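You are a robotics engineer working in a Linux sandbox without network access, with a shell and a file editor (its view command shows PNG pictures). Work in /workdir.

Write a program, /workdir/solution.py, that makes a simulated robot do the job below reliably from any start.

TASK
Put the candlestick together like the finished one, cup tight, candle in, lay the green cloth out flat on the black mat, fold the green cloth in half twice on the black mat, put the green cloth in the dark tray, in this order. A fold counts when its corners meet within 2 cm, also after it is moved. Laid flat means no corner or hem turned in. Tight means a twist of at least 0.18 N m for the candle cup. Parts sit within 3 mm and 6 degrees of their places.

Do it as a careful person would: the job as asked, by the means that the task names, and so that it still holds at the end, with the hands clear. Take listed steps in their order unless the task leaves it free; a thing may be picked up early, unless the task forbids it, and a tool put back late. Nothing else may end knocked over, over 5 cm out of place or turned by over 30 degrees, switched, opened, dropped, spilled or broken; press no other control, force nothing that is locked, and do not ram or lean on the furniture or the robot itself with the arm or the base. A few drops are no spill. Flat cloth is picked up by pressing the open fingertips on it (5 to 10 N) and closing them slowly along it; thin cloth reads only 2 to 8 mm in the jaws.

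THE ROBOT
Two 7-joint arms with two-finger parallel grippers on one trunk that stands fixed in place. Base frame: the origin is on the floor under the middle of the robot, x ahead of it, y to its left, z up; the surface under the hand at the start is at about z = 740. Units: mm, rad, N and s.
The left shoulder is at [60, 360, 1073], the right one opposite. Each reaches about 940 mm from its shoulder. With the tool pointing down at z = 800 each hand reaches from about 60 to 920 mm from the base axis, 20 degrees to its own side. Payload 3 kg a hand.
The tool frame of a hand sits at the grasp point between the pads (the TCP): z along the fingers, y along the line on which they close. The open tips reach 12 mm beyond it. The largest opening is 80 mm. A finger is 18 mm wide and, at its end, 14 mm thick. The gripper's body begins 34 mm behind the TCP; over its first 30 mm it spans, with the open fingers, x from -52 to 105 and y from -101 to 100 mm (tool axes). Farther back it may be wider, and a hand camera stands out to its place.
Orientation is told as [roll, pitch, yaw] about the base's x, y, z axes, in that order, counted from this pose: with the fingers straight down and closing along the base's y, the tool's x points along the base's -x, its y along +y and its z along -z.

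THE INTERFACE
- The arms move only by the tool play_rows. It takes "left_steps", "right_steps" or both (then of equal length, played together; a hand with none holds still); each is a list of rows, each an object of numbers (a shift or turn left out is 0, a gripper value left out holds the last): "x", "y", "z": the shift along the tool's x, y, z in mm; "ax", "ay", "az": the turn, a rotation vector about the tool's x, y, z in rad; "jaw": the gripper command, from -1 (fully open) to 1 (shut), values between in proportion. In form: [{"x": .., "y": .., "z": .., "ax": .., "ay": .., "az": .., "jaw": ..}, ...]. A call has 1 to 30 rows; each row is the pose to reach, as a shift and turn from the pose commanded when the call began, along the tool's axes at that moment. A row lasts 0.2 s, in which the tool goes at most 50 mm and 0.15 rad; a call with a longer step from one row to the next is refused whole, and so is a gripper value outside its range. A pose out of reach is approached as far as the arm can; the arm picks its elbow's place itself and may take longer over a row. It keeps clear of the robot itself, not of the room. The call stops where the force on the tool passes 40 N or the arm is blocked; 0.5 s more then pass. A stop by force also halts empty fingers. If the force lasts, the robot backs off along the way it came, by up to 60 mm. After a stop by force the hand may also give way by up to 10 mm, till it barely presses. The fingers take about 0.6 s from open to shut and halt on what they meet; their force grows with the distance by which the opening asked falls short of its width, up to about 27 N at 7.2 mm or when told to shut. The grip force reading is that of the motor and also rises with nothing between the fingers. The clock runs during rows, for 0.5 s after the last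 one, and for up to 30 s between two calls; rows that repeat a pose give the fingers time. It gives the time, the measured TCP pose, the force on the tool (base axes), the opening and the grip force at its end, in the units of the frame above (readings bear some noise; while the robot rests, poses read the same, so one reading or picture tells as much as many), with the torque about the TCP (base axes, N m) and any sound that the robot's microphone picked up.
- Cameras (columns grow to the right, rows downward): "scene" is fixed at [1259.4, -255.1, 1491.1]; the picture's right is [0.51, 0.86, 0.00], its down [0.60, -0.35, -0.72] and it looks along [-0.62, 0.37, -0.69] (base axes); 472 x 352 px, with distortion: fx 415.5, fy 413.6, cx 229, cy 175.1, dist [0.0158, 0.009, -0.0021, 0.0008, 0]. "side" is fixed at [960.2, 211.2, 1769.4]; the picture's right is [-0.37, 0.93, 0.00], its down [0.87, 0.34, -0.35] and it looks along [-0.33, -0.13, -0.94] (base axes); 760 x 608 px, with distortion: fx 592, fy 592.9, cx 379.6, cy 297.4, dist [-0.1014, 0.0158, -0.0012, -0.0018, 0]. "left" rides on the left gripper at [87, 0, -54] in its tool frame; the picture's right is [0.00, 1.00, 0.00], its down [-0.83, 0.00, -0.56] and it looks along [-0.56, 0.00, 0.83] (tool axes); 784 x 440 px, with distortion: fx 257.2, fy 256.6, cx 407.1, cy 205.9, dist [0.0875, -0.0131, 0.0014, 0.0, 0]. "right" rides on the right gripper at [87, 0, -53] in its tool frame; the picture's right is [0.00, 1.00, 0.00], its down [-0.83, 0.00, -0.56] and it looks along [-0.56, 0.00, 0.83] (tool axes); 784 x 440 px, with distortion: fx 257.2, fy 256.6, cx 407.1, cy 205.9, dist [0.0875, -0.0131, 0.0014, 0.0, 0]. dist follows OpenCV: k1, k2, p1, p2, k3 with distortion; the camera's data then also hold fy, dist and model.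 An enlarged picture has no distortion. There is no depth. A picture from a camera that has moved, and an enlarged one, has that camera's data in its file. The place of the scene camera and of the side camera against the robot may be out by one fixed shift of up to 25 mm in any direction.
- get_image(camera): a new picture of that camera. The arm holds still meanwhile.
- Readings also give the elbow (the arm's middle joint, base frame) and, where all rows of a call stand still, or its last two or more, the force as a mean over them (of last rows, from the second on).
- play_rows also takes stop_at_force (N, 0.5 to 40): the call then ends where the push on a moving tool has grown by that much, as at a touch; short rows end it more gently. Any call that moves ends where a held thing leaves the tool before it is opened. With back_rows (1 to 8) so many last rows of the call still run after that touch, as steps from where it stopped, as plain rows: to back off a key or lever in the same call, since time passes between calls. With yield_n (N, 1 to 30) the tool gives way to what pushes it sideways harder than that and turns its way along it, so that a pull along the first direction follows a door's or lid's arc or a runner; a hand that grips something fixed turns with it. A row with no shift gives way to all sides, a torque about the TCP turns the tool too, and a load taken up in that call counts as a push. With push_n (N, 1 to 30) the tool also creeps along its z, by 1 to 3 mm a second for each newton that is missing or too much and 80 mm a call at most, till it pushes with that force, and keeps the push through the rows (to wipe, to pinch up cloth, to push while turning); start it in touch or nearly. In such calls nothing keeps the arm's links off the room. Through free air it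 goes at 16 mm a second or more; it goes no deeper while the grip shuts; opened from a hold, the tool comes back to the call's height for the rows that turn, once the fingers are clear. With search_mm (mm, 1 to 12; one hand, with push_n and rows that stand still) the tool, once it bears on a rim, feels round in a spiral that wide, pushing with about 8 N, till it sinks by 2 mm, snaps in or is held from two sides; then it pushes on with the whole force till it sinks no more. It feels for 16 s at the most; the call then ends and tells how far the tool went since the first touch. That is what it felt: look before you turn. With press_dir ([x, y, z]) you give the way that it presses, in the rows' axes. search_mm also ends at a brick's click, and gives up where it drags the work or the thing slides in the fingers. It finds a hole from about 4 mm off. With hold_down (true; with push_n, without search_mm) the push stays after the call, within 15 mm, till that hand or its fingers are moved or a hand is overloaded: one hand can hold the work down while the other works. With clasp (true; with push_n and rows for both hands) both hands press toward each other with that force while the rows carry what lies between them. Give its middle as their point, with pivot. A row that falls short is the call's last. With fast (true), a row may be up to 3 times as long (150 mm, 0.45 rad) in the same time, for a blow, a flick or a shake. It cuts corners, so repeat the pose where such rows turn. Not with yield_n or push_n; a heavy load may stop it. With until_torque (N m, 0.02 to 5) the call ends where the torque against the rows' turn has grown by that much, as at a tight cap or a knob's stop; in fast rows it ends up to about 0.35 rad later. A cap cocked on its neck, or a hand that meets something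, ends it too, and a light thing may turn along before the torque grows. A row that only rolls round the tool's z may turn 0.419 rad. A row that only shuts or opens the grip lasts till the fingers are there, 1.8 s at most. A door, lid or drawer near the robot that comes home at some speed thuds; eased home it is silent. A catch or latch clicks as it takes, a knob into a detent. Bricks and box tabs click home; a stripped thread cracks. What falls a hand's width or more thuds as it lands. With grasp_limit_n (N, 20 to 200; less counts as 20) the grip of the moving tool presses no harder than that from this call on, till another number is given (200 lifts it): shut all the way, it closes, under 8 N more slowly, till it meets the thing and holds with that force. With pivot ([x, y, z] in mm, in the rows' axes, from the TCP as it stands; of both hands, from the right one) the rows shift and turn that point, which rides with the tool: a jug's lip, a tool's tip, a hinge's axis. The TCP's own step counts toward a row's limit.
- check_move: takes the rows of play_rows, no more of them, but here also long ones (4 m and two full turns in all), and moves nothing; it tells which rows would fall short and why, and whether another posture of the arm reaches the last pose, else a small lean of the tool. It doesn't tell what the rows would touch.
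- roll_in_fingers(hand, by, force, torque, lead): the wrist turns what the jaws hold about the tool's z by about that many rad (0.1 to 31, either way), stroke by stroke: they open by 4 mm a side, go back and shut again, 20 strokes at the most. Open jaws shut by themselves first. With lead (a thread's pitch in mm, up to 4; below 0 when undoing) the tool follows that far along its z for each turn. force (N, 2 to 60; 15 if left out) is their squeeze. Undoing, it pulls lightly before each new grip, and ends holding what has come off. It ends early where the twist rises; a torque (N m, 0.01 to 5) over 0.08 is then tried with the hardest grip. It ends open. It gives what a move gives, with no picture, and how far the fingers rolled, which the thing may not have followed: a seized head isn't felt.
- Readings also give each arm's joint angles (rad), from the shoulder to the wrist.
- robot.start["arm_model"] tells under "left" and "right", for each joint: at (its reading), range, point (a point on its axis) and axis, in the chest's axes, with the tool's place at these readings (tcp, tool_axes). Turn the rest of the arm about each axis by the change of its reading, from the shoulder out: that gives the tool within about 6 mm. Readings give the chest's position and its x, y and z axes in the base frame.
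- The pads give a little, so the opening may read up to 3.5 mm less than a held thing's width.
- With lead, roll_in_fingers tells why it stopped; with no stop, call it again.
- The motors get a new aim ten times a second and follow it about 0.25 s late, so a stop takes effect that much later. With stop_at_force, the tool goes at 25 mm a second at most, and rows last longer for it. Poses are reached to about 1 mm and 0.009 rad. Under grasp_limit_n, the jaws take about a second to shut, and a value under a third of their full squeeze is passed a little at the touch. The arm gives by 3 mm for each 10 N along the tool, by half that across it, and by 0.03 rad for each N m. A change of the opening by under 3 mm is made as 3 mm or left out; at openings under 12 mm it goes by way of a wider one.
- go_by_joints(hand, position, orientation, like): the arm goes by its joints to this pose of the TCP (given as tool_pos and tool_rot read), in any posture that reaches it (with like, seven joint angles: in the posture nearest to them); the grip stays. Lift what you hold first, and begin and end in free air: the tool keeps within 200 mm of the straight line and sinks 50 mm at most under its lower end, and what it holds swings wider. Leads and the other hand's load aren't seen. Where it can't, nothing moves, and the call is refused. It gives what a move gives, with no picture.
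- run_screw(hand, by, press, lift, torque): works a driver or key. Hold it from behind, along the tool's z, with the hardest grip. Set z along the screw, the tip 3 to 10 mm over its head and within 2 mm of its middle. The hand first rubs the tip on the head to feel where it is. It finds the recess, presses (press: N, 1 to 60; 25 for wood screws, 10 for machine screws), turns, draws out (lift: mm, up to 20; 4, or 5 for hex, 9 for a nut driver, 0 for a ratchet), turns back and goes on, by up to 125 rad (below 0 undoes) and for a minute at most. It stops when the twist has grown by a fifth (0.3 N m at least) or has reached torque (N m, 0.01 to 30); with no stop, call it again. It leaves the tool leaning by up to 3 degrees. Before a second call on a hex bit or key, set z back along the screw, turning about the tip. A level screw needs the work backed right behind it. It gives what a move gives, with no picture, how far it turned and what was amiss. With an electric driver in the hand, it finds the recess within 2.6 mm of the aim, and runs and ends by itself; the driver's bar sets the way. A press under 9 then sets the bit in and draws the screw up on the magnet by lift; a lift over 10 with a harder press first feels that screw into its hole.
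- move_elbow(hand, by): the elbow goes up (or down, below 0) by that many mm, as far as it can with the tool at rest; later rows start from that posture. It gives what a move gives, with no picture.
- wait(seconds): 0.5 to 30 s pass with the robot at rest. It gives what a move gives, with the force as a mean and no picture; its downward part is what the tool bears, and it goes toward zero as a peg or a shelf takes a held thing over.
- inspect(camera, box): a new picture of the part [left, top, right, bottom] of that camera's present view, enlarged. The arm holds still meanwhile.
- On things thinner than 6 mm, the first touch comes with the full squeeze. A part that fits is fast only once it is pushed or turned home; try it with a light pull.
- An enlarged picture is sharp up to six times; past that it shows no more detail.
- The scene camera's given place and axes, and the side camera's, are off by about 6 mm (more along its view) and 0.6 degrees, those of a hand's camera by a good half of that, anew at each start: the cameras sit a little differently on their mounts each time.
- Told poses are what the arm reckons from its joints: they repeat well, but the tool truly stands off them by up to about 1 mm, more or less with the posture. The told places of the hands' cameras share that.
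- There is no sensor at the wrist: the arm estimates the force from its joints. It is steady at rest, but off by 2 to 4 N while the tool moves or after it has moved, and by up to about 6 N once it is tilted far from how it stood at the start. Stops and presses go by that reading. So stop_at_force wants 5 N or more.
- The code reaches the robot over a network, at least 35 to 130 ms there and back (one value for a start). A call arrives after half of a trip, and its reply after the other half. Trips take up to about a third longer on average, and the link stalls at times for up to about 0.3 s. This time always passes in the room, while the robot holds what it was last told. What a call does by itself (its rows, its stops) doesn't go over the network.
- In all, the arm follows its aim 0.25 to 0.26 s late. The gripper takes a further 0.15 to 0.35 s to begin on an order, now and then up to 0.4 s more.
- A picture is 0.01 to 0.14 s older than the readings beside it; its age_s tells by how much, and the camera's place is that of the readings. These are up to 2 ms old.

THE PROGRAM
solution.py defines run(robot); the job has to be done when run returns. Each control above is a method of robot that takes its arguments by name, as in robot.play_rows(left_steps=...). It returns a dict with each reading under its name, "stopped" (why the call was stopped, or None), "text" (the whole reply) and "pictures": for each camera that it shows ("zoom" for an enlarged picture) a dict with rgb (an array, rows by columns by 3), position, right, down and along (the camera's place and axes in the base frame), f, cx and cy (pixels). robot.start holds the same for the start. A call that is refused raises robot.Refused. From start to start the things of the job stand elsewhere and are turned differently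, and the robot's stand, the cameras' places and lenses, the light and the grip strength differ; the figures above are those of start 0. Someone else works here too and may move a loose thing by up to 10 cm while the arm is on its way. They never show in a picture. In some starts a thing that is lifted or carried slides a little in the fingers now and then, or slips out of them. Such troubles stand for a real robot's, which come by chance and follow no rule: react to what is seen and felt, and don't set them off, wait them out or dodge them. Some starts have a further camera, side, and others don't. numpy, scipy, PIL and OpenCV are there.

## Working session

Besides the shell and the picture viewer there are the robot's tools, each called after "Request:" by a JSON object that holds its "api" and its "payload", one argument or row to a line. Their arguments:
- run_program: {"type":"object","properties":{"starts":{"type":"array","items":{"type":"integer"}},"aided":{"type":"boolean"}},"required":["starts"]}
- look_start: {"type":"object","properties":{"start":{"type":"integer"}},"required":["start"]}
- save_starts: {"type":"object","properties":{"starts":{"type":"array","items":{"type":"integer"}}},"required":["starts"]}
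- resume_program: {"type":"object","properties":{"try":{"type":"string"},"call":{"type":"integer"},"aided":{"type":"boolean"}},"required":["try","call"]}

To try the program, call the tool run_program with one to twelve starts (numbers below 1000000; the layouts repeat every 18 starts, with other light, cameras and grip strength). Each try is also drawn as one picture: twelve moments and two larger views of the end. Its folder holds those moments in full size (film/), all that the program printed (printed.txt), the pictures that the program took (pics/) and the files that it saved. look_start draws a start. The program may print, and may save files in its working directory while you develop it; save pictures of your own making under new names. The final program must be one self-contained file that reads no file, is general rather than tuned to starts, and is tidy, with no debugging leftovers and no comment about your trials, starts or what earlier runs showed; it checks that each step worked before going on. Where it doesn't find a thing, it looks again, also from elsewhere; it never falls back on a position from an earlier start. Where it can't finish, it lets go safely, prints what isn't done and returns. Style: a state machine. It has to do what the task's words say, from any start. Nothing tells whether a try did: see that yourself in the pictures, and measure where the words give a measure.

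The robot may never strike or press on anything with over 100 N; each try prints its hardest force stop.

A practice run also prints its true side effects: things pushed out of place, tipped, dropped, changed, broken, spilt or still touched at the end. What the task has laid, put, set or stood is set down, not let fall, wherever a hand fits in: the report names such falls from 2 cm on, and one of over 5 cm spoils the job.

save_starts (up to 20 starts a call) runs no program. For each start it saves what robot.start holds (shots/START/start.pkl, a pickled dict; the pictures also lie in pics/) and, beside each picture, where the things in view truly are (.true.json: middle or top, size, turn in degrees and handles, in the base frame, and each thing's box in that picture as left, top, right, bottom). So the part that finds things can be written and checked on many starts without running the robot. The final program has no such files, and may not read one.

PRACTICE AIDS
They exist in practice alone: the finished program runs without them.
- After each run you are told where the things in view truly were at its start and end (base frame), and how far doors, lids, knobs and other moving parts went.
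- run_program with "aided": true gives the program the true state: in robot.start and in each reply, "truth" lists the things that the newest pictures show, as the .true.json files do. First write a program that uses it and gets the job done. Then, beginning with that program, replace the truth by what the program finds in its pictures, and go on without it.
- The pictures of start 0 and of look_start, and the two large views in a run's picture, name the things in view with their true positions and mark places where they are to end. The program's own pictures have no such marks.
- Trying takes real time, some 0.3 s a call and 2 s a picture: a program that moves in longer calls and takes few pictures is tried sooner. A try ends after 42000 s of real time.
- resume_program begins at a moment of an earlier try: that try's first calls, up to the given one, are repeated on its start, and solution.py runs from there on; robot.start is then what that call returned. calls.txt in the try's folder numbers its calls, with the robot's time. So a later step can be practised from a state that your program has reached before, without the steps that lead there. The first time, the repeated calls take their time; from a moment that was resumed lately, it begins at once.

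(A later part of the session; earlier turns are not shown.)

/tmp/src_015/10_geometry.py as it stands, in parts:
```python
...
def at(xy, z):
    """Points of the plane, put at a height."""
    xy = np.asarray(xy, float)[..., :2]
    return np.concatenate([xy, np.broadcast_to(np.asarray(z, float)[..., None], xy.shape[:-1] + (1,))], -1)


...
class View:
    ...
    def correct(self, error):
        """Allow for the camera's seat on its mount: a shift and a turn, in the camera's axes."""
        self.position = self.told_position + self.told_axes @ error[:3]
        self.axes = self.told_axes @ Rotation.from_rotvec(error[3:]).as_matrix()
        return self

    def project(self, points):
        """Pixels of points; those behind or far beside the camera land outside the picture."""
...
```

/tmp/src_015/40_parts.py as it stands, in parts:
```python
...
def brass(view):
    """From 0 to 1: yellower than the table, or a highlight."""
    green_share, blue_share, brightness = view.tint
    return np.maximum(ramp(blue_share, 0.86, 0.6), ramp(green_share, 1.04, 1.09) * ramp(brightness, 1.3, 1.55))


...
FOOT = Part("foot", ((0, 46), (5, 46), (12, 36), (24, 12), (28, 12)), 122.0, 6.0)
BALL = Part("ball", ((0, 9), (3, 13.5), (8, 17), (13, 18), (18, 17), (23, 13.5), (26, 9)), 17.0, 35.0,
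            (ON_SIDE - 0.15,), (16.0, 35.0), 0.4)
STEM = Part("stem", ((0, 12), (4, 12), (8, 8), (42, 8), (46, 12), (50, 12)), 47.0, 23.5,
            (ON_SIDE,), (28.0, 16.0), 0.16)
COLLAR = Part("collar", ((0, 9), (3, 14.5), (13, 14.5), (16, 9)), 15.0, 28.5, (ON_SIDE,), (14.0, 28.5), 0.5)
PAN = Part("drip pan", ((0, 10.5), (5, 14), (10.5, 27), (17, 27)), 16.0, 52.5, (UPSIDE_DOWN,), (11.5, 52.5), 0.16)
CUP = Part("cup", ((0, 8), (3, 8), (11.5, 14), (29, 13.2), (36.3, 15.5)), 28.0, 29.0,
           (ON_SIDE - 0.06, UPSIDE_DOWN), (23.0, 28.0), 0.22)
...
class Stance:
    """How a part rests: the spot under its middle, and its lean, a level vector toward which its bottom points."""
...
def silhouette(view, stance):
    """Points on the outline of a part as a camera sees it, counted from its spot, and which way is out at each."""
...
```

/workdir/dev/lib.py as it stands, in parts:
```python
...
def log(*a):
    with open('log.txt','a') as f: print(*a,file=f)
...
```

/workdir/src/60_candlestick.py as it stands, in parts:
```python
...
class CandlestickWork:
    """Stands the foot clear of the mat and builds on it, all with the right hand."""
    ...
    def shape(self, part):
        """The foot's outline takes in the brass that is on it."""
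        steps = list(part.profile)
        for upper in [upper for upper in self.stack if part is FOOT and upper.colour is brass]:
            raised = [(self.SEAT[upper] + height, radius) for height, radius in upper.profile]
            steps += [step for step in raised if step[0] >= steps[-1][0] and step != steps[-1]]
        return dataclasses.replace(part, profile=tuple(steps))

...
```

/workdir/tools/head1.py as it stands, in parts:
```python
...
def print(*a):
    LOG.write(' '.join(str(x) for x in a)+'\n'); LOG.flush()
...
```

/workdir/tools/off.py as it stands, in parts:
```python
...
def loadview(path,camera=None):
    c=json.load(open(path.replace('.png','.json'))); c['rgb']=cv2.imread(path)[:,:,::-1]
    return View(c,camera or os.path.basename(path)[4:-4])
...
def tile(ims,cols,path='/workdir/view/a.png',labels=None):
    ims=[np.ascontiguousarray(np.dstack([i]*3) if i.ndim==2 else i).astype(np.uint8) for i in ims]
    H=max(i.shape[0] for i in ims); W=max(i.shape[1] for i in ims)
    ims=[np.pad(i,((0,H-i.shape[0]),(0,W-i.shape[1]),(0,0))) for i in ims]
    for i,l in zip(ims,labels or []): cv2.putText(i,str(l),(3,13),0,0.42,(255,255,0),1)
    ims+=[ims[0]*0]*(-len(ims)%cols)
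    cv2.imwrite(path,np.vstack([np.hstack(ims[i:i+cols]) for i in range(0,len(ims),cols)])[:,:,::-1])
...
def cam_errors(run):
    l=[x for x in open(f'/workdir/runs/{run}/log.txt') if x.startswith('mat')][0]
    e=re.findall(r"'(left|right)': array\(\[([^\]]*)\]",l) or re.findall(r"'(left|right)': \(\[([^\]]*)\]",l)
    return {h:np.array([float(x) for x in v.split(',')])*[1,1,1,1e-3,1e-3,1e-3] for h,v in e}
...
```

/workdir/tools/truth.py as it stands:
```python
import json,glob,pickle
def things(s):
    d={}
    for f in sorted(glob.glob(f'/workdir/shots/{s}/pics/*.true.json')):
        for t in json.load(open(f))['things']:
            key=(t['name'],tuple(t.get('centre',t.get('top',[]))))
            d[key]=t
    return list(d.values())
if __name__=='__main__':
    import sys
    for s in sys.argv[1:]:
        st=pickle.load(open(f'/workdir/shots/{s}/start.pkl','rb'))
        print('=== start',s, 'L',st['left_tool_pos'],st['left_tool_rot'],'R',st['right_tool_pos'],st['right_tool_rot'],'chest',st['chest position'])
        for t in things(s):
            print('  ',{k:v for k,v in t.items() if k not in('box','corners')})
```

```bash
cd /workdir; cat dev/dbg.py; cat dev/full.py; cat tools/build.py
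```

```text
_shots=[0]
def top_picture(spy,view,shape,label,z):
    t=spy.truth.get('green cloth',{}); L=CLOTH_SIDE
    log(label,'area',round(shape.area/L/L,2),'truth',t.get('own_corners'),t.get('lies_open')); r=Rectangle.around(shape.outline); log('RECT',_shots[0]+1,spy.n,r.centre,r.size,round(r.yaw,2),round(shape.area/r.size.prod(),3),'top',t.get('top_z'))
    im=np.ascontiguousarray(view.sample(at(shape.grid.xy,z)))
    px=lambda p:tuple(int(q) for q in (np.asarray(p)[:2]-shape.grid.low)[::-1])
    tips=shape.tips()
    for p in tips: cv2.circle(im,px(p.point),7,(255,0,0))
    for p in t.get('own_corners',[]): cv2.drawMarker(im,px(p),(255,0,255),cv2.MARKER_TILTED_CROSS,7)
    im=np.ascontiguousarray(im[::-1,::-1][110:-110,110:-110])
    for p in tips:
        if p.likeness>0.4: u,v=px(p.point); cv2.putText(im,f'{p.likeness*10:.0f}',(549-u+6,549-v+6),0,0.6,(255,255,0),2)
    cv2.putText(im,f"{label} {shape.area/L/L:.2f} {t.get('lies_open')} #{spy.n}",(3,20),0,0.7,(255,255,0),2)
    _shots[0]+=1; cv2.imwrite(f'top_{_shots[0]:02d}.png',im[:,:,::-1])
def watch_cloth(spy):
    init=Shape.__init__
    def keep(self,view,z,*a): self.view=view; self.z=z; init(self,view,z,*a)
    Shape.__init__=keep
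    def wrapm(name,after):
        f=getattr(ClothWork,name)
        def g(self,*a,**k):
            log('>',name,*[x for x in a if isinstance(x,(str,float))]); r=f(self,*a,**k); after(self,a,r); return r
        setattr(ClothWork,name,g)
    wrapm('look',lambda s,a,r: (top_picture(spy,r.view,r,getattr(s,'label',''),r.z),setattr(s,'label','again')))
    wrapm('pinch',lambda s,a,r: log('pinched',{h:(s.arms.width(h),g.pose.point[:2],g.inward,round(g.pose.yaw,1)) for h,g in a[0].items()}))
    wrapm('stretch',lambda s,a,r: log('span',round(r)))
    wrapm('close_on',lambda s,a,r: log('closed',{h:(s.arms.width(h),s.arms.reading[h+'_gripper_force']) for h in a[0]}))
def quick_survey(b):
    a=b.arms
    views=[a.view(a.reading['pictures'][h],h) for h in HANDS]
    b.mat=find_mat(views,b.table_z); c=b.mat.centre
    b.park('left','right')
    for p in [b.overhead('left',c+[-15,20]),Pose(at(c+[-60,230],1060),-1.57)]:
        b.cruise('left',p); views.append(a.look('left'))
    b.park('left')
    for p in [Pose(at(c+[-130,-130],1060),0),Pose(at(c+[-20,-170],1060),1.57),b.overhead('right',c+[-15,-20])]:
        b.cruise('right',p); views.append(a.look('right'))
    b.mat,a.camera_error=fit_mat_and_cameras(views,b.mat,b.table_z)
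    log('mat',b.mat,{h:np.r_[e[:3],e[3:]*1000] for h,e in a.camera_error.items()})
    b.note_tray(Rectangle(c+[-5,310],np.array([225.,225]),0)); b.top=b.grid.xy[...,0]>560
def clear_foot(b,spy,foot):
    a=b.arms; S=np.array([612.,b.mat.centre[1]-435]); y=0.3
    b.cruise('right',Pose(at(foot,1060),y),width=30); a.move('right',Pose(at(foot,866),y)); a.jaws(0,'right')
    a.move('right',Pose(at(foot,1000),y),Pose(at(S,1000),y),Pose(at(S,872),y),step=30); a.move('right',Pose(at(S,866),y),step=3); a.jaws(40,'right'); b.rise('right')
    b.standing['foot']=[(S,46,26),(S,4,141)]
def side_shot(spy,b,name,pts):
    a=b.arms; b.park('right'); p=np.mean(pts,0)
    b.cruise('left',Pose(at(p+[-215,0],1060),-math.pi,(0.45,0)),width=80); a.move('left',Pose(at(p+[-125,0],810),-math.pi,(0.45,0)))
    v=a.zoom('left',np.r_[at(pts,740),at(pts,790)]); cv2.imwrite(f'side_{name}.png',v.rgb[:,:,::-1]); b.rise('left')
def cloth_report(job,spy,label):
    s=job.shape; t=spy.truth.get('green cloth',{}); P,g=s.meeting_points(); sides=np.linalg.norm(P-np.roll(P,-1,0),axis=1)
    log('MEAS',json.dumps(dict(label=label,n=spy.n,shot=_shots[0],t=spy.clock,folds=job.folds,sides=sides.round(1).tolist(),gaps=g.round(1).tolist(),area=round(s.area),pts=P.round(1).tolist(),misfit=round(s.misfit(job.SIZES[job.folds]),1),corners=t.get('own_corners'),open=t.get('lies_open'))))
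import json
def watched(robot):
    spy=Spy(robot); job=Job(spy); watch_stick(spy,job.stick); watch_cloth(spy); last=['']
    def hook(name):
        f=getattr(job,name)
        def g():
            log('STATE',name,'t',spy.clock,'rt',round(_time.time()-_T0))
            try: r=f()
            except Exception as e:
                log('SETBACK',name,e,'' if isinstance(e,Setback) else _tb.format_exc()); last[0]='setback'; raise
            if name=='survey': b=job.bench; log('mat',b.mat,{h:np.r_[e[:3],e[3:]*1000] for h,e in b.arms.camera_error.items()}); log('table',b.table_z,b.tray)
            if name in('judge_open_cloth','judge_strip','judge_packet'): cloth_report(job,spy,last[0])
            elif name!='put_cloth_down': last[0]=name if name!='spread' else 'trail' if not job.cloth.areas else 'toward' if job.cloth.turn_over else 'away'
            job.cloth.label=last[0]
            return r
        setattr(job,name,g)
    for s in State:
        if s is not State.END: hook(s.name.lower())
    return spy,job
def run(robot):
    spy,job=watched(robot); attempt=job.attempt; wins=[0]
    def again(state):
        new=attempt(state); rt=_time.time()-_T0
        if new is State.END and job.steps_done==4:
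            log('JOB DONE',spy.clock); print('DONE',spy.clock)
            if rt<BUDGET-1800: job.near_misses=0; return State.UNFOLD
        if new in(State.SPREAD,State.UNFOLD) and rt>BUDGET: return State.END
        return new
    job.attempt=again
    try: job.run()
    except Exception: log(_tb.format_exc()); print(_tb.format_exc()[-300:])
BUDGET=8000
import sys,glob
parts=sorted(glob.glob('/workdir/src/*.py'))+[f'/workdir/dev/{a}.py' for a in sys.argv[1:]]
s=''.join(open(p).read().rstrip('\n')+'\n\n\n' for p in parts).rstrip('\n')+'\n'
compile(s,'solution.py','exec')
open('/workdir/solution.py','w').write(s); print(len(s.split('\n')),'lines')

import symtable,builtins
_src=open('/workdir/solution.py').read(); _t=symtable.symtable(_src,'s','exec')
_top={s.get_name() for s in _t.get_symbols() if s.is_assigned() or s.is_imported() or s.is_namespace()}|set(dir(builtins))
def _walk(t):
    for s in t.get_symbols():
        if s.is_referenced() and s.is_global() and s.get_name() not in _top: print('UNDEFINED',s.get_name(),'in',t.get_name())
    for c in t.get_children(): _walk(c)
_walk(_t)
if 'run' not in _top: print('NO run')
```

```bash
cd /workdir; ls runs/021_start13 runs/021_start13/film; ls runs/021_start13/pics | wc -l; grep -v '^ *$' runs/021_start13/printed.txt | cut -c1-220 | head -90
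```

```text
runs/021_start13:
calls.txt
film
film.png
log.txt
pics
printed.txt
solution.py

runs/021_start13/film:
00_0s.png
01_23s.png
02_50s.png
03_76s.png
04_98s.png
05_133s.png
06_179s.png
07_223s.png
08_277s.png
09_345s.png
10_426s.png
11_509s.png
204
TIGHTEN_CUP: the foot is not where it was
TIGHTEN_CUP: the foot is not where it was
TIGHTEN_CUP: the foot is not where it was
TIGHTEN_CUP: the foot is not where it was
TIGHTEN_CUP: the foot is not where it was
TIGHTEN_CUP: the foot is not where it was
TIGHTEN_CUP: the foot is not where it was
TIGHTEN_CUP: the foot is not where it was
TIGHTEN_CUP: the foot is not where it was
TIGHTEN_CUP: the foot is not where it was
TIGHTEN_CUP: the foot is not where it was
Not done: put the candlestick together; lay the green cloth out flat; fold the green cloth twice; put the green cloth in the dark tray.
```

```bash
cd /workdir; cat dev/lib.py dev/stick1.py; grep -n "set_on_cup" -A 40 runs/021_start13/log.txt | cut -c1-260 | head -70
```

```text
import time as _time, sys as _sys, traceback as _tb
STARTS=[[546.9, 179.5, 1081.0], [503.3, 237.9, 984.0], [531.1, 264.3, 994.3], [599.8, 357.1, 1027.2], [628.7, 208.8, 1005.8], [649.5, 241.4, 1083.2], [544.0, 266.3, 1034.1], [646.2, 227.4, 1089.8], [591.4, 168.0, 984.3], [476.9, 203.0, 1015.7], [470.5, 206.8, 1028.1], [578.8, 224.2, 1091.5], [488.5, 215.4, 990.8], [652.1, 199.1, 1008.7], [555.9, 170.2, 1036.3], [479.8, 198.8, 1085.2], [625.7, 274.0, 1054.8], [611.1, 245.1, 990.0]]
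def which(robot): return int(np.argmin(np.linalg.norm(np.array(STARTS)-robot.start['left_tool_pos'],axis=1)))
np.set_printoptions(suppress=True,precision=1,linewidth=200)
_T0=_time.time()
def log(*a):
    with open('log.txt','a') as f: print(*a,file=f)
class Spy:
    def __init__(s,robot):
        s.r=robot; s.start=robot.start; s.Refused=robot.Refused; s.n=0; s.truth={}; s.clock=0; s.note(robot.start)
    def note(s,r):
        if r.get('truth'): s.truth={t['name']:t for t in r['truth']}
    def __getattr__(s,name):
        f=getattr(s.r,name)
        def g(**k):
            s.n+=1; r=f(**k); s.note(r); s.clock=r.get('clock',s.clock)
            opts={a:b for a,b in k.items() if not a.endswith('_steps')}
            line=f'  #{s.n} {name} {opts} t={s.clock} rt={_time.time()-_T0:.0f}'
            for h in HANDS:
                if h+'_steps' in k and h+'_tool_pos' in r: line+=f" |{h[0]} n{len(k[h+'_steps'])} {r[h+'_tool_pos']} {r[h+'_tool_rot']} F{r[h+'_ft_force']} T{r[h+'_torque']} w{r[h+'_width']} g{r[h+'_gripper_force']}"
            extra=[l for l in r['text'].split('\n') if l and not l.startswith(('clock','left_','right_','chest','left joints','right joints'))]
            if name not in('get_image','inspect') and extra: line+=' >> '+' / '.join(extra)[:400]
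            log(line); return r
        return g
def resumed(robot):
    spy=Spy(robot)
    if not all(h in robot.start.get('pictures',{}) for h in HANDS):
        pics={h:spy.get_image(camera=h)['pictures'][h] for h in HANDS}
        spy.start=dict(robot.start,pictures=pics)
    return spy
NAMES={'foot':'candlestick foot','ball':'brass ball','stem':'brass stem','collar':'brass collar','drip pan':'drip pan','cup':'candle cup','candle':'red candle'}
def watch_stick(spy,w):
    global locate,locate_any_way_up
    def wrapfit(inner):
        def spied(views,*a):
            r=inner(views,*a); w.last=r; return r
        return spied
    locate=wrapfit(locate); locate_any_way_up=wrapfit(locate_any_way_up)
    sight=w.sight
    def s2(part,reach,*a):
        g=w.stances[part].place
        try: return sight(part,reach,*a)
        finally:
            f,st=w.last; b=st.place; t=spy.truth.get(NAMES[part.name],{})
            log('SIGHT',spy.n,part.name,len(w.stack),f'z{w.hand.point[2]:.0f} yaw{w.hand.yaw:.2f} fit {f:.2f} at {b[0]:.2f} {b[1]:.2f} moved {b[0]-g[0]:.2f} {b[1]-g[1]:.2f} lean {st.tilt:.2f} {angle_of(st.lean):.2f} truth',t.get('centre'),t.get('tilt'),t.get('yaw'))
    w.sight=s2
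    for n in ('pick','set_down','lower','true_up_camera','find','turn_cup'):
        def g(*a,n=n,f=getattr(w,n),**k):
            log('>',n,getattr(a[0],'name','') if a else ''); r=f(*a,**k)
            log('<',n,f't={spy.clock}',(r.pose.point,round(r.pose.yaw,2),r.pose.lean,r.opening,'room',round(r.room,1),'right',round(norm(r.righting),2),'w',w.width) if n=='pick' else '',
                round(w.bottom(),1) if n=='lower' else '',(r,round(w.screwed,2),round(w.hand.point[2],1)) if n=='turn_cup' else '',
                ' '.join(f"{p.name}{s.place}"+(f'L{s.tilt:.2f},{angle_of(s.lean):.2f}' if s.tilt else '') for p,s in w.stances.items()) if n=='find' else ''); return r
        setattr(w,n,g)
def begin(spy,b,w):
    for p,st in b.survey().items(): w.note(p,st.place,st.lean)
    log('mat',b.mat,{h:np.r_[e[:3],e[3:]*1000] for h,e in b.arms.camera_error.items()}); log('table',b.table_z,b.tray,'t',spy.clock)
def do(w,steps,most=6):
    fails=0; lost=False
    while steps and fails<most:
        try:
            if lost: w.put_back(); w.find(); lost=False
            steps[0](); steps.pop(0)
        except Setback as e:
            fails+=1; log('SETBACK',e); print('SETBACK',e); lost=True
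    return not steps
def all_steps(w): return [w.stand_foot]+[lambda p=p:w.thread(p) for p in (BALL,STEM,COLLAR,PAN)]+[w.set_on_cup,w.tighten_cup,w.put_in_candle]
def side_look(b,w):
    p=w.stances[FOOT].place; b.cruise('right',Pose(at(p+[30,200],1060),-1.45),width=80); b.arms.zoom('right',at(p,740)+rings([(0,60),(260,30)],8)); b.arms.look('right')
203:STATE set_on_cup t 207.8 rt 570
204-> pick cup
205-  #147 play_rows {} t=209.3 rt=573 |r n1 [605.1, -388.2, 955.8] [0.002, 0.002, 2.517] F[0.6, -0.8, -2.6] T[0.28, 0.04, -0.1] w48.6 g0.0
206-  #148 play_rows {} t=211.1 rt=576 |r n5 [731.6, -297.5, 954.5] [-0.001, -0.003, 2.203] F[0.0, -1.4, 1.6] T[0.12, 0.07, 0.09] w48.6 g0.2
207-  #149 inspect {'camera': 'right', 'box': [320, 81, 489, 176]} t=211.1 rt=578
208-SIGHT 149 cup 4 z955 yaw2.20 fit 0.89 at 732.65 -298.09 moved 0.65 -0.26 lean 0.00 0.00 truth [733.0, -297.0, 758.0] 0 -171.0
209-  #150 play_rows {} t=212.3 rt=580 |r n1 [732.7, -297.8, 954.8] [-0.003, -0.003, 2.204] F[0.2, -1.0, 1.7] T[-0.03, 0.11, 0.1] w48.6 g0.0
210-  #151 play_rows {} t=213.8 rt=583 |r n4 [733.0, -297.7, 801.6] [-0.003, -0.003, 2.204] F[0.0, -0.1, 1.7] T[0.13, 0.16, -0.04] w48.6 g0.1
211-  #152 inspect {'camera': 'right', 'box': [279, 166, 528, 305]} t=213.8 rt=584
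212-SIGHT 152 cup 4 z801 yaw2.20 fit 0.91 at 732.80 -298.61 moved 0.15 -0.52 lean 0.00 0.00 truth [733.0, -297.0, 758.0] 0 -171.0
213-  #153 play_rows {'stop_at_force': 9.0} t=215.9 rt=588 |r n7 [732.3, -298.2, 767.7] [-0.003, -0.003, 2.204] F[0.6, 0.6, 1.1] T[0.1, 0.07, 0.07] w48.6 g0.0
214-  #154 play_rows {'grasp_limit_n': 200.0} t=217.7 rt=592 |r n1 [732.4, -298.1, 767.9] [-0.003, -0.003, 2.204] F[0.5, 0.6, 0.8] T[0.07, 0.1, 0.09] w30.4 g32.0
215-  #155 play_rows {} t=218.5 rt=595 |r n1 [731.9, -298.2, 779.7] [-0.001, -0.003, 2.204] F[0.3, 0.4, -1.6] T[-0.16, 0.16, -0.09] w30.4 g32.4
216-< pick t=218.5 (array([ 732.6, -298.1,  768.2]), 2.2, array([0., 0.]), 49.0, 'room', 15.0, 'right', 0.0, 'w', 30.4)   
217-  #156 play_rows {} t=222.2 rt=605 |r n15 [606.3, -387.8, 955.8] [0.005, -0.002, -2.992] F[0.9, 0.8, -0.1] T[-0.02, 0.33, 0.1] w30.4 g32.4
218-> lower 
219-  #157 play_rows {} t=223.2 rt=607 |r n2 [606.4, -387.8, 955.3] [0.005, -0.004, -2.981] F[1.1, 0.3, 0.5] T[-0.06, 0.31, 0.04] w30.4 g31.9
220-  #158 inspect {'camera': 'right', 'box': [221, 44, 591, 251]} t=223.2 rt=609
221-SIGHT 158 foot 4 z955 yaw3.30 fit 0.61 at 605.57 -387.93 moved -0.52 0.26 lean 0.00 0.00 truth [606.0, -388.0, 810.0] 0 -92.0
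222-  #159 play_rows {} t=224.6 rt=612 |r n2 [605.9, -387.6, 919.2] [0.005, -0.002, -2.981] F[-0.6, -0.9, 1.0] T[0.06, 0.03, 0.01] w30.4 g31.6
223-  #160 play_rows {} t=225.4 rt=614 |r n1 [605.9, -387.8, 919.4] [0.005, -0.004, -2.981] F[-0.6, -1.1, 0.4] T[0.06, 0.04, 0.02] w30.4 g31.7
224-  #161 play_rows {} t=226.3 rt=616 |r n1 [604.8, -388.0, 919.3] [0.005, -0.004, -2.981] F[0.5, -0.9, 0.2] T[0.07, 0.21, -0.07] w30.4 g31.7
225-  #162 play_rows {} t=227.3 rt=619 |r n1 [604.7, -388.0, 919.2] [0.005, -0.004, -2.981] F[0.5, -1.0, 0.2] T[0.08, 0.18, -0.06] w30.4 g32.3
226-  #163 inspect {'camera': 'right', 'box': [204, 60, 603, 284]} t=227.3 rt=620
227-SIGHT 163 foot 4 z919 yaw3.30 fit 0.51 at 606.07 -387.93 moved 0.50 0.00 lean 0.00 0.00 truth [606.0, -388.0, 810.0] 0 -92.0
228-  #164 play_rows {'stop_at_force': 7.0} t=229.4 rt=628 |r n6 [606.4, -387.8, 902.8] [0.005, -0.004, -2.983] F[1.2, 0.5, 3.1] T[-0.14, 0.38, 0.08] w30.1 g32.1 >> stopped in row 6 (right hand): the force on the tool changed by as much as was asked; the comma
229-< lower t=229.4  134.9  
230-> turn_cup 
231-  #165 play_rows {'push_n': 20.0} t=230.9 rt=636 |r n4 [606.4, -387.8, 902.8] [0.005, -0.004, -2.983] F[-1.6, 0.9, 17.9] T[-0.1, 0.5, 0.07] w30.1 g32.5
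232-  #166 play_rows {'push_n': 20.0} t=235.2 rt=665 |r n18 [606.0, -387.5, 901.7] [0.0, -0.005, -1.85] F[-4.3, -0.9, 19.7] T[0.09, 0.32, -0.03] w30.1 g32.2
233-< turn_cup t=235.2   (None, 5.15, np.float64(901.7)) 
234-  #167 play_rows {} t=237.1 rt=675 |r n1 [605.9, -387.5, 901.7] [0.0, -0.005, -1.85] F[-0.6, -0.6, 1.0] T[0.06, 0.03, -0.04] w47.2 g0.0
235-  #168 play_rows {} t=238.1 rt=677 |r n2 [605.1, -387.3, 922.5] [0.0, -0.005, -1.85] F[0.3, -1.4, -0.5] T[0.17, 0.24, -0.08] w47.2 g0.0
236-  #169 play_rows {} t=239.0 rt=678 |r n1 [605.0, -387.6, 956.0] [0.0, -0.005, -1.85] F[0.2, 0.8, 0.5] T[-0.06, 0.18, 0.02] w47.2 g0.0
237-STATE tighten_cup t 239.0 rt 678
238-  #170 play_rows {} t=240.3 rt=681 |r n1 [605.0, -387.6, 956.0] [0.0, -0.005, -1.85] F[0.0, 0.7, 0.8] T[-0.07, 0.16, 0.02] w50.0 g0.1
239-  #171 play_rows {} t=241.2 rt=683 |r n1 [605.0, -387.6, 956.1] [0.0, -0.005, -1.85] F[0.0, 0.7, 0.7] T[-0.09, 0.15, 0.0] w50.0 g0.1
240-  #172 play_rows {} t=244.7 rt=689 |r n14 [605.2, -387.4, 955.6] [0.005, -0.005, -2.983] F[0.8, -0.1, -0.1] T[-0.07, 0.16, -0.01] w50.0 g0.1
241-  #173 play_rows {} t=245.7 rt=691 |r n2 [605.5, -388.3, 955.6] [-0.003, 0.005, -2.988] F[1.0, 0.2, 0.5] T[-0.18, 0.2, 0.02] w50.0 g0.0
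242-  #174 inspect {'camera': 'right', 'box': [203, 46, 610, 275]} t=245.7 rt=693
243-SIGHT 174 foot 5 z955 yaw3.30 fit 0.44 at 605.96 -387.41 moved 0.39 0.52 lean 0.00 0.00 truth [606.0, -388.0, 810.0] 0 -92.0
```

```bash
cd /workdir; for s in 12 13 14 15 16 17 18 19 20 21 22 23; do echo -n "$s: "; grep "^SIGHT" runs/021_start$s/log.txt | awk '$3=="foot"{printf "%s/%s:%s ", $4, substr($6,4), $8}' | cut -c1-520; echo; done; ls runs/021_start13/pics | sed -n 60,75p; grep "^SIGHT" runs/021_start16/log.txt | grep "foot 5" | head -2
```

```text
12: 0/1.54:0.75 0/1.54:0.74 0/1.54:0.78 0/-1.61:0.80 0/-1.45:0.75 0/-1.45:0.78 1/-1.08:0.77 1/-1.08:0.81 2/2.56:0.68 2/2.56:0.72 3/2.53:0.66 3/2.53:0.69 4/3.29:0.62 4/3.29:0.54 5/3.29:0.46 5/3.29:0.47 5/3.30:0.47 5/3.30:0.51 5/3.30:0.55 5/3.29:0.63 5/3.29:0.62 6/3.29:0.65 

13: 0/1.51:0.76 0/1.51:0.78 0/1.51:0.77 0/-1.63:0.80 0/-0.80:0.74 0/-0.80:0.79 1/-0.73:0.76 1/-0.73:0.80 2/2.53:0.65 2/2.53:0.70 3/2.51:0.60 3/2.51:0.63 4/3.30:0.61 4/3.30:0.51 5/3.30:0.44 5/3.30:0.43 5/3.30:0.41 5/3.30:0.40 5/3.30:0.40 5/3.30:0.43 5/3.30:0.42 5/3.30:0.41 5/3.30:0.42 5/3.30:0.41 5/3.30:0.44 

14: 0/1.51:0.75 0/1.50:0.75 0/1.50:0.79 0/-1.64:0.83 0/-1.47:0.83 0/-1.47:0.85 1/-1.49:0.83 1/-1.49:0.83 2/2.88:0.69 2/2.88:0.70 

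15: 0/1.51:0.82 0/1.51:0.83 0/1.51:0.84 0/-1.63:0.85 0/-1.43:0.87 0/-1.43:0.89 1/-1.37:0.84 1/-1.37:0.89 2/3.34:0.77 2/3.34:0.83 3/3.33:0.76 3/3.33:0.76 4/3.29:0.65 4/3.29:0.65 5/3.48:0.65 5/3.48:0.67 5/3.48:0.70 5/3.48:0.76 5/3.48:0.76 5/3.48:0.76 5/2.89:0.69 5/2.89:0.70 6/2.89:0.69 

16: 0/1.52:0.68 0/1.52:0.65 0/1.52:0.76 0/-1.62:0.83 0/-1.45:0.82 0/-1.45:0.84 1/-1.39:0.79 1/-1.39:0.84 2/2.43:0.63 2/2.43:0.69 3/2.51:0.62 3/2.51:0.62 4/3.29:0.53 4/3.29:0.51 5/3.29:0.41 5/3.29:0.42 5/3.29:0.44 5/3.29:0.43 5/3.29:0.42 5/3.29:0.39 5/3.29:0.44 5/3.29:0.43 5/3.29:0.42 5/3.29:0.42 5/3.29:0.44 

17: 0/1.52:0.80 0/1.52:0.71 0/1.52:0.79 0/-1.63:0.80 0/-1.45:0.81 0/-1.46:0.78 1/0.56:0.77 1/0.56:0.80 2/3.05:0.68 2/3.05:0.70 3/3.18:0.62 3/3.18:0.65 4/3.29:0.58 4/3.29:0.53 5/3.29:0.48 5/3.29:0.50 5/3.29:0.49 5/3.29:0.56 5/3.29:0.56 5/1.04:0.68 5/1.04:0.74 6/1.04:0.67 

18: 0/1.51:0.86 0/1.51:0.86 0/1.51:0.87 0/-1.63:0.89 0/-1.43:0.87 0/-1.43:0.89 1/-1.44:0.88 1/-1.44:0.90 2/2.90:0.79 2/2.90:0.79 3/2.85:0.78 3/2.85:0.76 4/3.29:0.77 4/3.29:0.71 5/3.29:0.64 5/3.29:0.62 5/3.29:0.70 5/3.29:0.73 5/3.29:0.75 5/3.27:0.71 5/3.27:0.73 6/3.27:0.75 

19: 0/1.52:0.88 0/1.52:0.88 0/1.52:0.89 0/-1.62:0.90 0/-1.45:0.90 0/-1.45:0.90 1/-1.40:0.89 1/-1.40:0.90 2/3.05:0.77 2/3.05:0.83 3/3.05:0.84 3/3.05:0.79 4/3.29:0.80 4/3.29:0.67 5/3.29:0.61 5/3.29:0.69 5/3.29:0.70 5/3.29:0.73 5/3.29:0.74 5/1.57:0.74 5/1.57:0.77 6/1.57:0.77 

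20: 0/1.55:0.87 0/1.55:0.86 0/1.55:0.86 0/-1.59:0.90 0/-1.42:0.89 0/-1.42:0.90 1/3.06:0.89 1/3.07:0.89 2/2.88:0.80 2/2.88:0.83 3/3.29:0.84 3/3.29:0.79 4/3.29:0.82 4/3.29:0.71 5/3.29:0.66 5/3.30:0.69 5/3.30:0.75 5/3.30:0.79 5/3.30:0.78 5/1.24:0.76 5/1.24:0.78 6/1.24:0.79 

21: 0/1.51:0.85 0/1.51:0.87 0/1.51:0.83 0/-1.63:0.86 0/-1.32:0.84 0/-1.32:0.88 1/-1.40:0.84 1/-1.40:0.88 2/3.19:0.69 2/3.19:0.76 3/3.30:0.77 3/3.30:0.69 4/3.48:0.74 4/3.48:0.57 5/3.48:0.61 5/3.48:0.63 5/3.48:0.66 5/3.48:0.69 5/3.48:0.71 5/3.48:0.68 5/3.48:0.71 6/3.48:0.66 

22: 0/1.50:0.78 0/1.50:0.80 0/1.50:0.83 0/-1.64:0.86 0/3.06:0.84 0/3.06:0.83 1/3.03:0.83 1/3.03:0.85 2/3.06:0.75 2/3.06:0.76 3/3.10:0.73 3/3.11:0.75 4/3.29:0.69 4/3.29:0.61 5/3.29:0.54 5/3.29:0.52 5/3.29:0.56 5/3.30:0.60 5/3.29:0.62 5/3.32:0.73 5/3.32:0.72 6/3.33:0.71 

23: 0/1.53:0.74 0/1.52:0.76 0/1.53:0.74 0/-1.62:0.81 0/-1.40:0.75 0/-1.40:0.82 1/-1.32:0.76 1/-1.32:0.82 

129_zoom.png
132_zoom.json
132_zoom.png
138_zoom.json
138_zoom.png
143_zoom.json
143_zoom.png
151_zoom.json
151_zoom.png
154_zoom.json
154_zoom.png
163_zoom.json
163_zoom.png
169_zoom.json
169_zoom.png
177_zoom.json
SIGHT 193 foot 5 z956 yaw3.29 fit 0.41 at 611.96 -391.26 moved 1.43 -0.65 lean 0.00 0.00 truth [611.0, -391.0, 810.0] 0 -90.0
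SIGHT 211 foot 5 z955 yaw3.29 fit 0.42 at 612.54 -391.31 moved 2.20 1.69 lean 0.00 0.00 truth [611.0, -391.0, 810.0] 0 -90.0
```

```bash
cd /workdir; cat tools/off.py; cat tools/mont.py; sed -n 168,180p runs/021_start13/calls.txt | cut -c1-200
```

```text
# offline helpers: exec the modules
import glob,pickle,json,sys,os
import numpy as np,cv2
sys.path.insert(0,'/workdir/tools')
from truth import things
for f in sorted(glob.glob('/workdir/src/*.py')): exec(compile(open(f).read(),f,'exec'))
np.set_printoptions(suppress=True,precision=2,linewidth=200)
def start(s): return pickle.load(open(f'/workdir/shots/{s}/start.pkl','rb'))
def loadview(path,camera=None):
    c=json.load(open(path.replace('.png','.json'))); c['rgb']=cv2.imread(path)[:,:,::-1]
    return View(c,camera or os.path.basename(path)[4:-4])
def show(a): return np.ascontiguousarray(a[::-1,::-1])
def tile(ims,cols,path='/workdir/view/a.png',labels=None):
    ims=[np.ascontiguousarray(np.dstack([i]*3) if i.ndim==2 else i).astype(np.uint8) for i in ims]
    H=max(i.shape[0] for i in ims); W=max(i.shape[1] for i in ims)
    ims=[np.pad(i,((0,H-i.shape[0]),(0,W-i.shape[1]),(0,0))) for i in ims]
    for i,l in zip(ims,labels or []): cv2.putText(i,str(l),(3,13),0,0.42,(255,255,0),1)
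    ims+=[ims[0]*0]*(-len(ims)%cols)
    cv2.imwrite(path,np.vstack([np.hstack(ims[i:i+cols]) for i in range(0,len(ims),cols)])[:,:,::-1])
import re
def cam_errors(run):
    l=[x for x in open(f'/workdir/runs/{run}/log.txt') if x.startswith('mat')][0]
    e=re.findall(r"'(left|right)': array\(\[([^\]]*)\]",l) or re.findall(r"'(left|right)': \(\[([^\]]*)\]",l)
    return {h:np.array([float(x) for x in v.split(',')])*[1,1,1,1e-3,1e-3,1e-3] for h,v in e}
def cloth_views(run):
    E=cam_errors(run); out=[]
    zs=[f for f in sorted(glob.glob(f'/workdir/runs/{run}/pics/*zoom.png')) if json.load(open(f.replace('.png','.json')))['position'][2]<1300]
    ls=[x for x in open(f'/workdir/runs/{run}/log.txt') if ' area ' in x]
    for f,l in zip(zs,ls):
        out.append((l.split()[0],loadview(f,'right').correct(E['right']),np.array(eval(l[l.index('[['):l.index(']]')+2])),float(l.split()[-1])))
    return out
def with_hand(v,s,width=80):
    st=start(s%18); h=v.camera; v0=View(st['pictures'][h],h)
    ax=Rotation.from_euler('xyz',st[h+'_tool_rot']).as_matrix()@FINGERS_DOWN
    A=v.told_axes@v0.told_axes.T@ax; p=v.told_position-A@(ax.T@(v0.told_position-st[h+'_tool_pos']))
    v.tool=Pose.from_axes(p,A,0.0)
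    for pts in hand_skin(width)[:3]: v.paint(v.hidden,p+pts@A.T)
    m=2*int(v.focal[0]/60)+1; v.hidden=cv2.dilate(v.hidden,np.ones((m,m),np.uint8)); return v
def survey7(s):
    E=cam_errors(f'007_start{s}')
    fs=sorted(glob.glob(f'/workdir/runs/007_start{s}/pics/0[0-3]?_right.png'))[1:]+sorted(glob.glob(f'/workdir/runs/007_start{s}/pics/0[0-3]?_left.png'))[1:]
    vs=[loadview(f) for f in fs]
    return [with_hand(v.correct(E[v.camera]),s) for v in vs]
NAMES={'foot':'candlestick foot','ball':'brass ball','stem':'brass stem','collar':'brass collar','drip pan':'drip pan','cup':'candle cup','candle':'red candle'}
def looks(run):
    """(label, view, truth corners, lies_open) for each logged cloth look; pictures paired with the picture calls in order"""
    E=cam_errors(run); out=[]; L=open(f'/workdir/runs/{run}/log.txt').read().split('\n')
    fs=[f for f in sorted(glob.glob(f'/workdir/runs/{run}/pics/*.png'),key=lambda f:int(os.path.basename(f).split('_')[0])) if not os.path.basename(f).startswith('000')]
    calls=[l for l in L if re.match(r'  #\d+ (get_image|inspect)',l)]
    by={int(l.split()[0][1:]):(f,'left' if "'left'" in l else 'right') for l,f in zip(calls,fs)}
    for i,l in enumerate(L):
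        if l.startswith('RECT') and '[[' in L[i-1]:
            n=int(l.split()[2]); p=L[i-1]
            if n in by:
                f,h=by[n]; out.append((p.split()[0],loadview(f,h).correct(E[h]),np.array(eval(p[p.index('[['):p.index(']]')+2])),float(p.split()[-1])))
    return out
import sys,cv2,glob,numpy as np,os
# usage: mont.py out cols width files...
out,cols,w=sys.argv[1],int(sys.argv[2]),int(sys.argv[3])
ims=[]
for f in sys.argv[4:]:
    im=cv2.imread(f)
    if im is None: continue
    if any(k in f for k in('left','right','zoom')) and im.shape[1]==784: im=im[::-1,::-1]
    im=cv2.resize(im,(w,int(w*im.shape[0]/im.shape[1])),interpolation=cv2.INTER_AREA).copy()
    p=f.split('/'); lab=(p[1] if len(p)>2 and p[0]=='runs' else '')+' '+os.path.basename(f)[:-4]
    cv2.putText(im,lab,(3,14),0,0.45,(0,255,255),1); ims.append(im)
rows=[]
for i in range(0,len(ims),cols):
    r=ims[i:i+cols]; H=max(x.shape[0] for x in r)
    r=[np.pad(x,((0,H-x.shape[0]),(0,0),(0,0))) for x in r]+[np.zeros((H,w,3),np.uint8)]*(cols-len(r))
    rows.append(np.hstack(r))
cv2.imwrite(out,np.vstack(rows))
168 238.1 s play_rows
169 239.0 s play_rows
170 240.3 s play_rows
171 241.2 s play_rows
172 244.7 s play_rows
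173 245.7 s play_rows
174 245.8 s inspect
175 247.2 s play_rows
176 248.4 s play_rows
177 250.4 s play_rows
178 251.7 s play_rows
179 252.9 s play_rows
180 256.1 s play_rows
```

```bash
cd /workdir; cat >> tools/off.py <<'EOF'
def picture_of(run,n):
    """the view taken by call n of a run"""
    E=cam_errors(run); L=open(f'/workdir/runs/{run}/log.txt').read().split('\n')
    fs=[f for f in sorted(glob.glob(f'/workdir/runs/{run}/pics/*.png'),key=lambda f:int(os.path.basename(f).split('_')[0])) if not os.path.basename(f).startswith('000')]
    calls=[l for l in L if re.match(r'  #\d+ (get_image|inspect)',l)]
    for l,f in zip(calls,fs):
        if int(l.split()[0][1:])==n:
            h='left' if "'left'" in l else 'right' if "'right'" in l else 'scene'
            v=loadview(f,h); return v.correct(E[h]) if h in E else v
EOF
cat > /tmp/a.py <<'EOF'
exec(open('/workdir/tools/off.py').read())
ims=[]
for run,n,p in (('021_start13',174,(606,-388)),('021_start16',193,(611,-391))):
    v=picture_of(run,n); 
    w=CandlestickWork.__new__(CandlestickWork); w.stack=[BALL,STEM,COLLAR,PAN,CUP]
    st=Stance(w.shape(FOOT),at(p,740.))
    im=v.rgb.copy(); b=(np.dstack([brass(v)]*3)*255).astype(np.uint8)
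    off,out=silhouette(v,st)
    for q in v.project(st.spot+off): cv2.circle(b,tuple(int(x) for x in q),1,(255,0,0),-1)
    ims+=[im,b]; print(v.rgb.shape)
tile(ims,2)
EOF
python /tmp/a.py
```

```text
(443, 784, 3)
(443, 784, 3)
```

View /workdir/view/a.png

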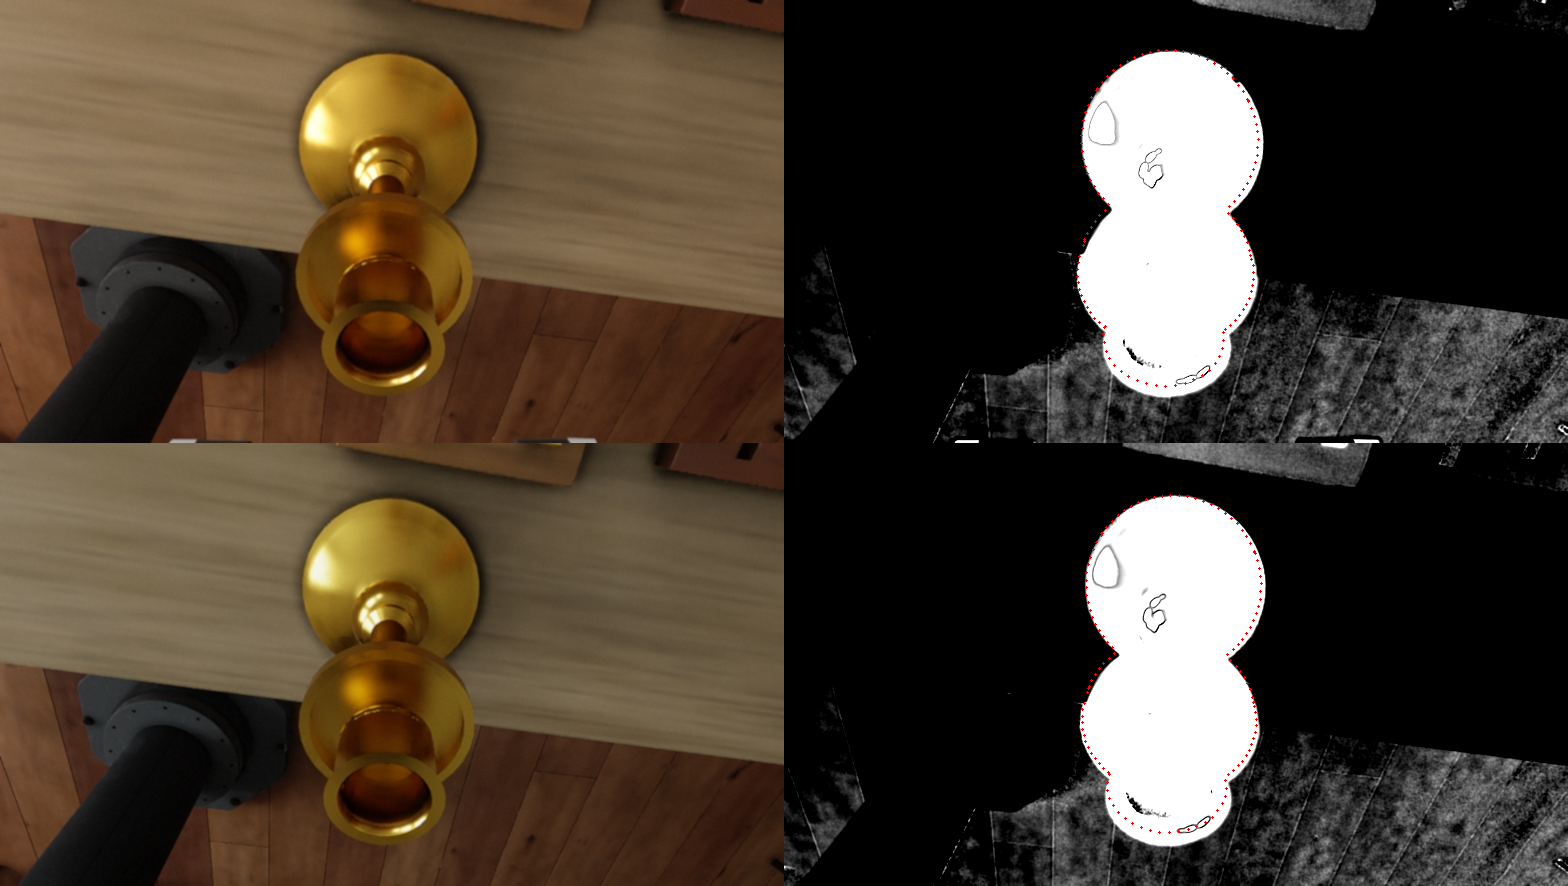

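```bash
cd /workdir; cat runs/021_start14/printed.txt | cut -c1-150 | head -4; grep -v "^  #" runs/021_start14/log.txt | cut -c1-250 | sed -n 40,75p; echo; cat runs/021_start15/printed.txt | cut -c1-150 | head -12; grep -n "SETBACK" runs/021_start15/log.txt | head
```

```text
THREAD_PART: the drip pan slipped out of the fingers
THREAD_PART: there is no room to grasp the drip pan
THREAD_PART: there is no room to grasp the drip pan
THREAD_PART: there is no room to grasp the drip pan
> pick collar
SIGHT 108 collar 2 z956 yaw2.88 fit 0.92 at 735.17 -180.16 moved 0.00 -0.13 lean 0.00 0.00 truth [735.0, -180.0, 748.0] 0 -76.0
SIGHT 111 collar 2 z781 yaw2.88 fit 0.95 at 735.32 -180.31 moved 0.15 -0.15 lean 0.00 0.00 truth [735.0, -180.0, 748.0] 0 -76.0
< pick t=156.3 (array([ 735.2, -180.2,  755.7]), 2.88, array([0., 0.]), 48.5, 'room', 30.0, 'right', 0.0, 'w', 28.1)   
> lower 
SIGHT 116 foot 2 z956 yaw2.88 fit 0.69 at 604.80 -391.87 moved -0.13 -0.26 lean 0.00 0.00 truth [605.0, -391.0, 810.0] 0 -94.0
SIGHT 118 foot 2 z907 yaw2.88 fit 0.70 at 604.80 -391.54 moved 0.00 0.33 lean 0.00 0.00 truth [605.0, -391.0, 810.0] 0 -94.0
< lower t=164.5  103.9  
STATE thread_part t 167.6 rt 458
> pick drip pan
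SIGHT 125 drip pan 3 z956 yaw2.62 fit 0.94 at 627.02 -261.19 moved 0.52 0.65 lean 0.00 0.00 truth [627.0, -261.0, 748.0] 0 -101.0
SIGHT 128 drip pan 3 z782 yaw2.62 fit 0.94 at 626.80 -261.19 moved -0.22 0.00 lean 0.00 0.00 truth [627.0, -261.0, 748.0] 0 -101.0
< pick t=177.4 (array([ 627. , -261.2,  756.7]), 2.62, array([0., 0.]), 72.5, 'room', 15.4, 'right', 0.0, 'w', 50.9)   
> lower 
SETBACK thread_part the drip pan slipped out of the fingers 
STATE find_parts t 179.4 rt 493
> find 
< find t=197.0    cup[ 824.  -272.2] candle[ 907.8 -226.7] foot[ 604.5 -392.5] drip pan[ 660.  -337.5]L3.14,0.00
STATE thread_part t 197.0 rt 542
> pick drip pan
SETBACK thread_part there is no room to grasp the drip pan 
STATE find_parts t 197.0 rt 544
> find 
< find t=222.0    cup[ 824.2 -272. ] candle[ 907.7 -226.8] foot[ 604.5 -392.5] drip pan[ 659.9 -337.9]L3.14,0.00
STATE thread_part t 222.0 rt 602
> pick drip pan
SETBACK thread_part there is no room to grasp the drip pan 
STATE find_parts t 222.0 rt 604
> find 
< find t=246.2    cup[ 824.  -272.2] candle[ 907.5 -226.5] foot[ 604.3 -392.5] drip pan[ 659.8 -337.7]L3.14,0.00
STATE thread_part t 246.2 rt 653
> pick drip pan
SETBACK thread_part there is no room to grasp the drip pan 
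STATE find_parts t 246.2 rt 655
> find 
< find t=268.9    cup[ 824.  -271.8] candle[ 908.  -226.5] foot[ 604.5 -392.3] drip pan[ 659.9 -337.6]L3.14,0.00

SET_ON_CUP: the cup did not go in
FIND_PARTS: the right hand was stopped
FIND_PARTS: the right hand was stopped
FIND_PARTS: the right hand was stopped
FIND_PARTS: the cup slipped out of the fingers
Not done: put the green cloth in the dark tray.
240:SETBACK set_on_cup the cup did not go in 
245:SETBACK find_parts the right hand was stopped 
250:SETBACK find_parts the right hand was stopped 
255:SETBACK find_parts the right hand was stopped 
260:SETBACK find_parts the cup slipped out of the fingers 
```

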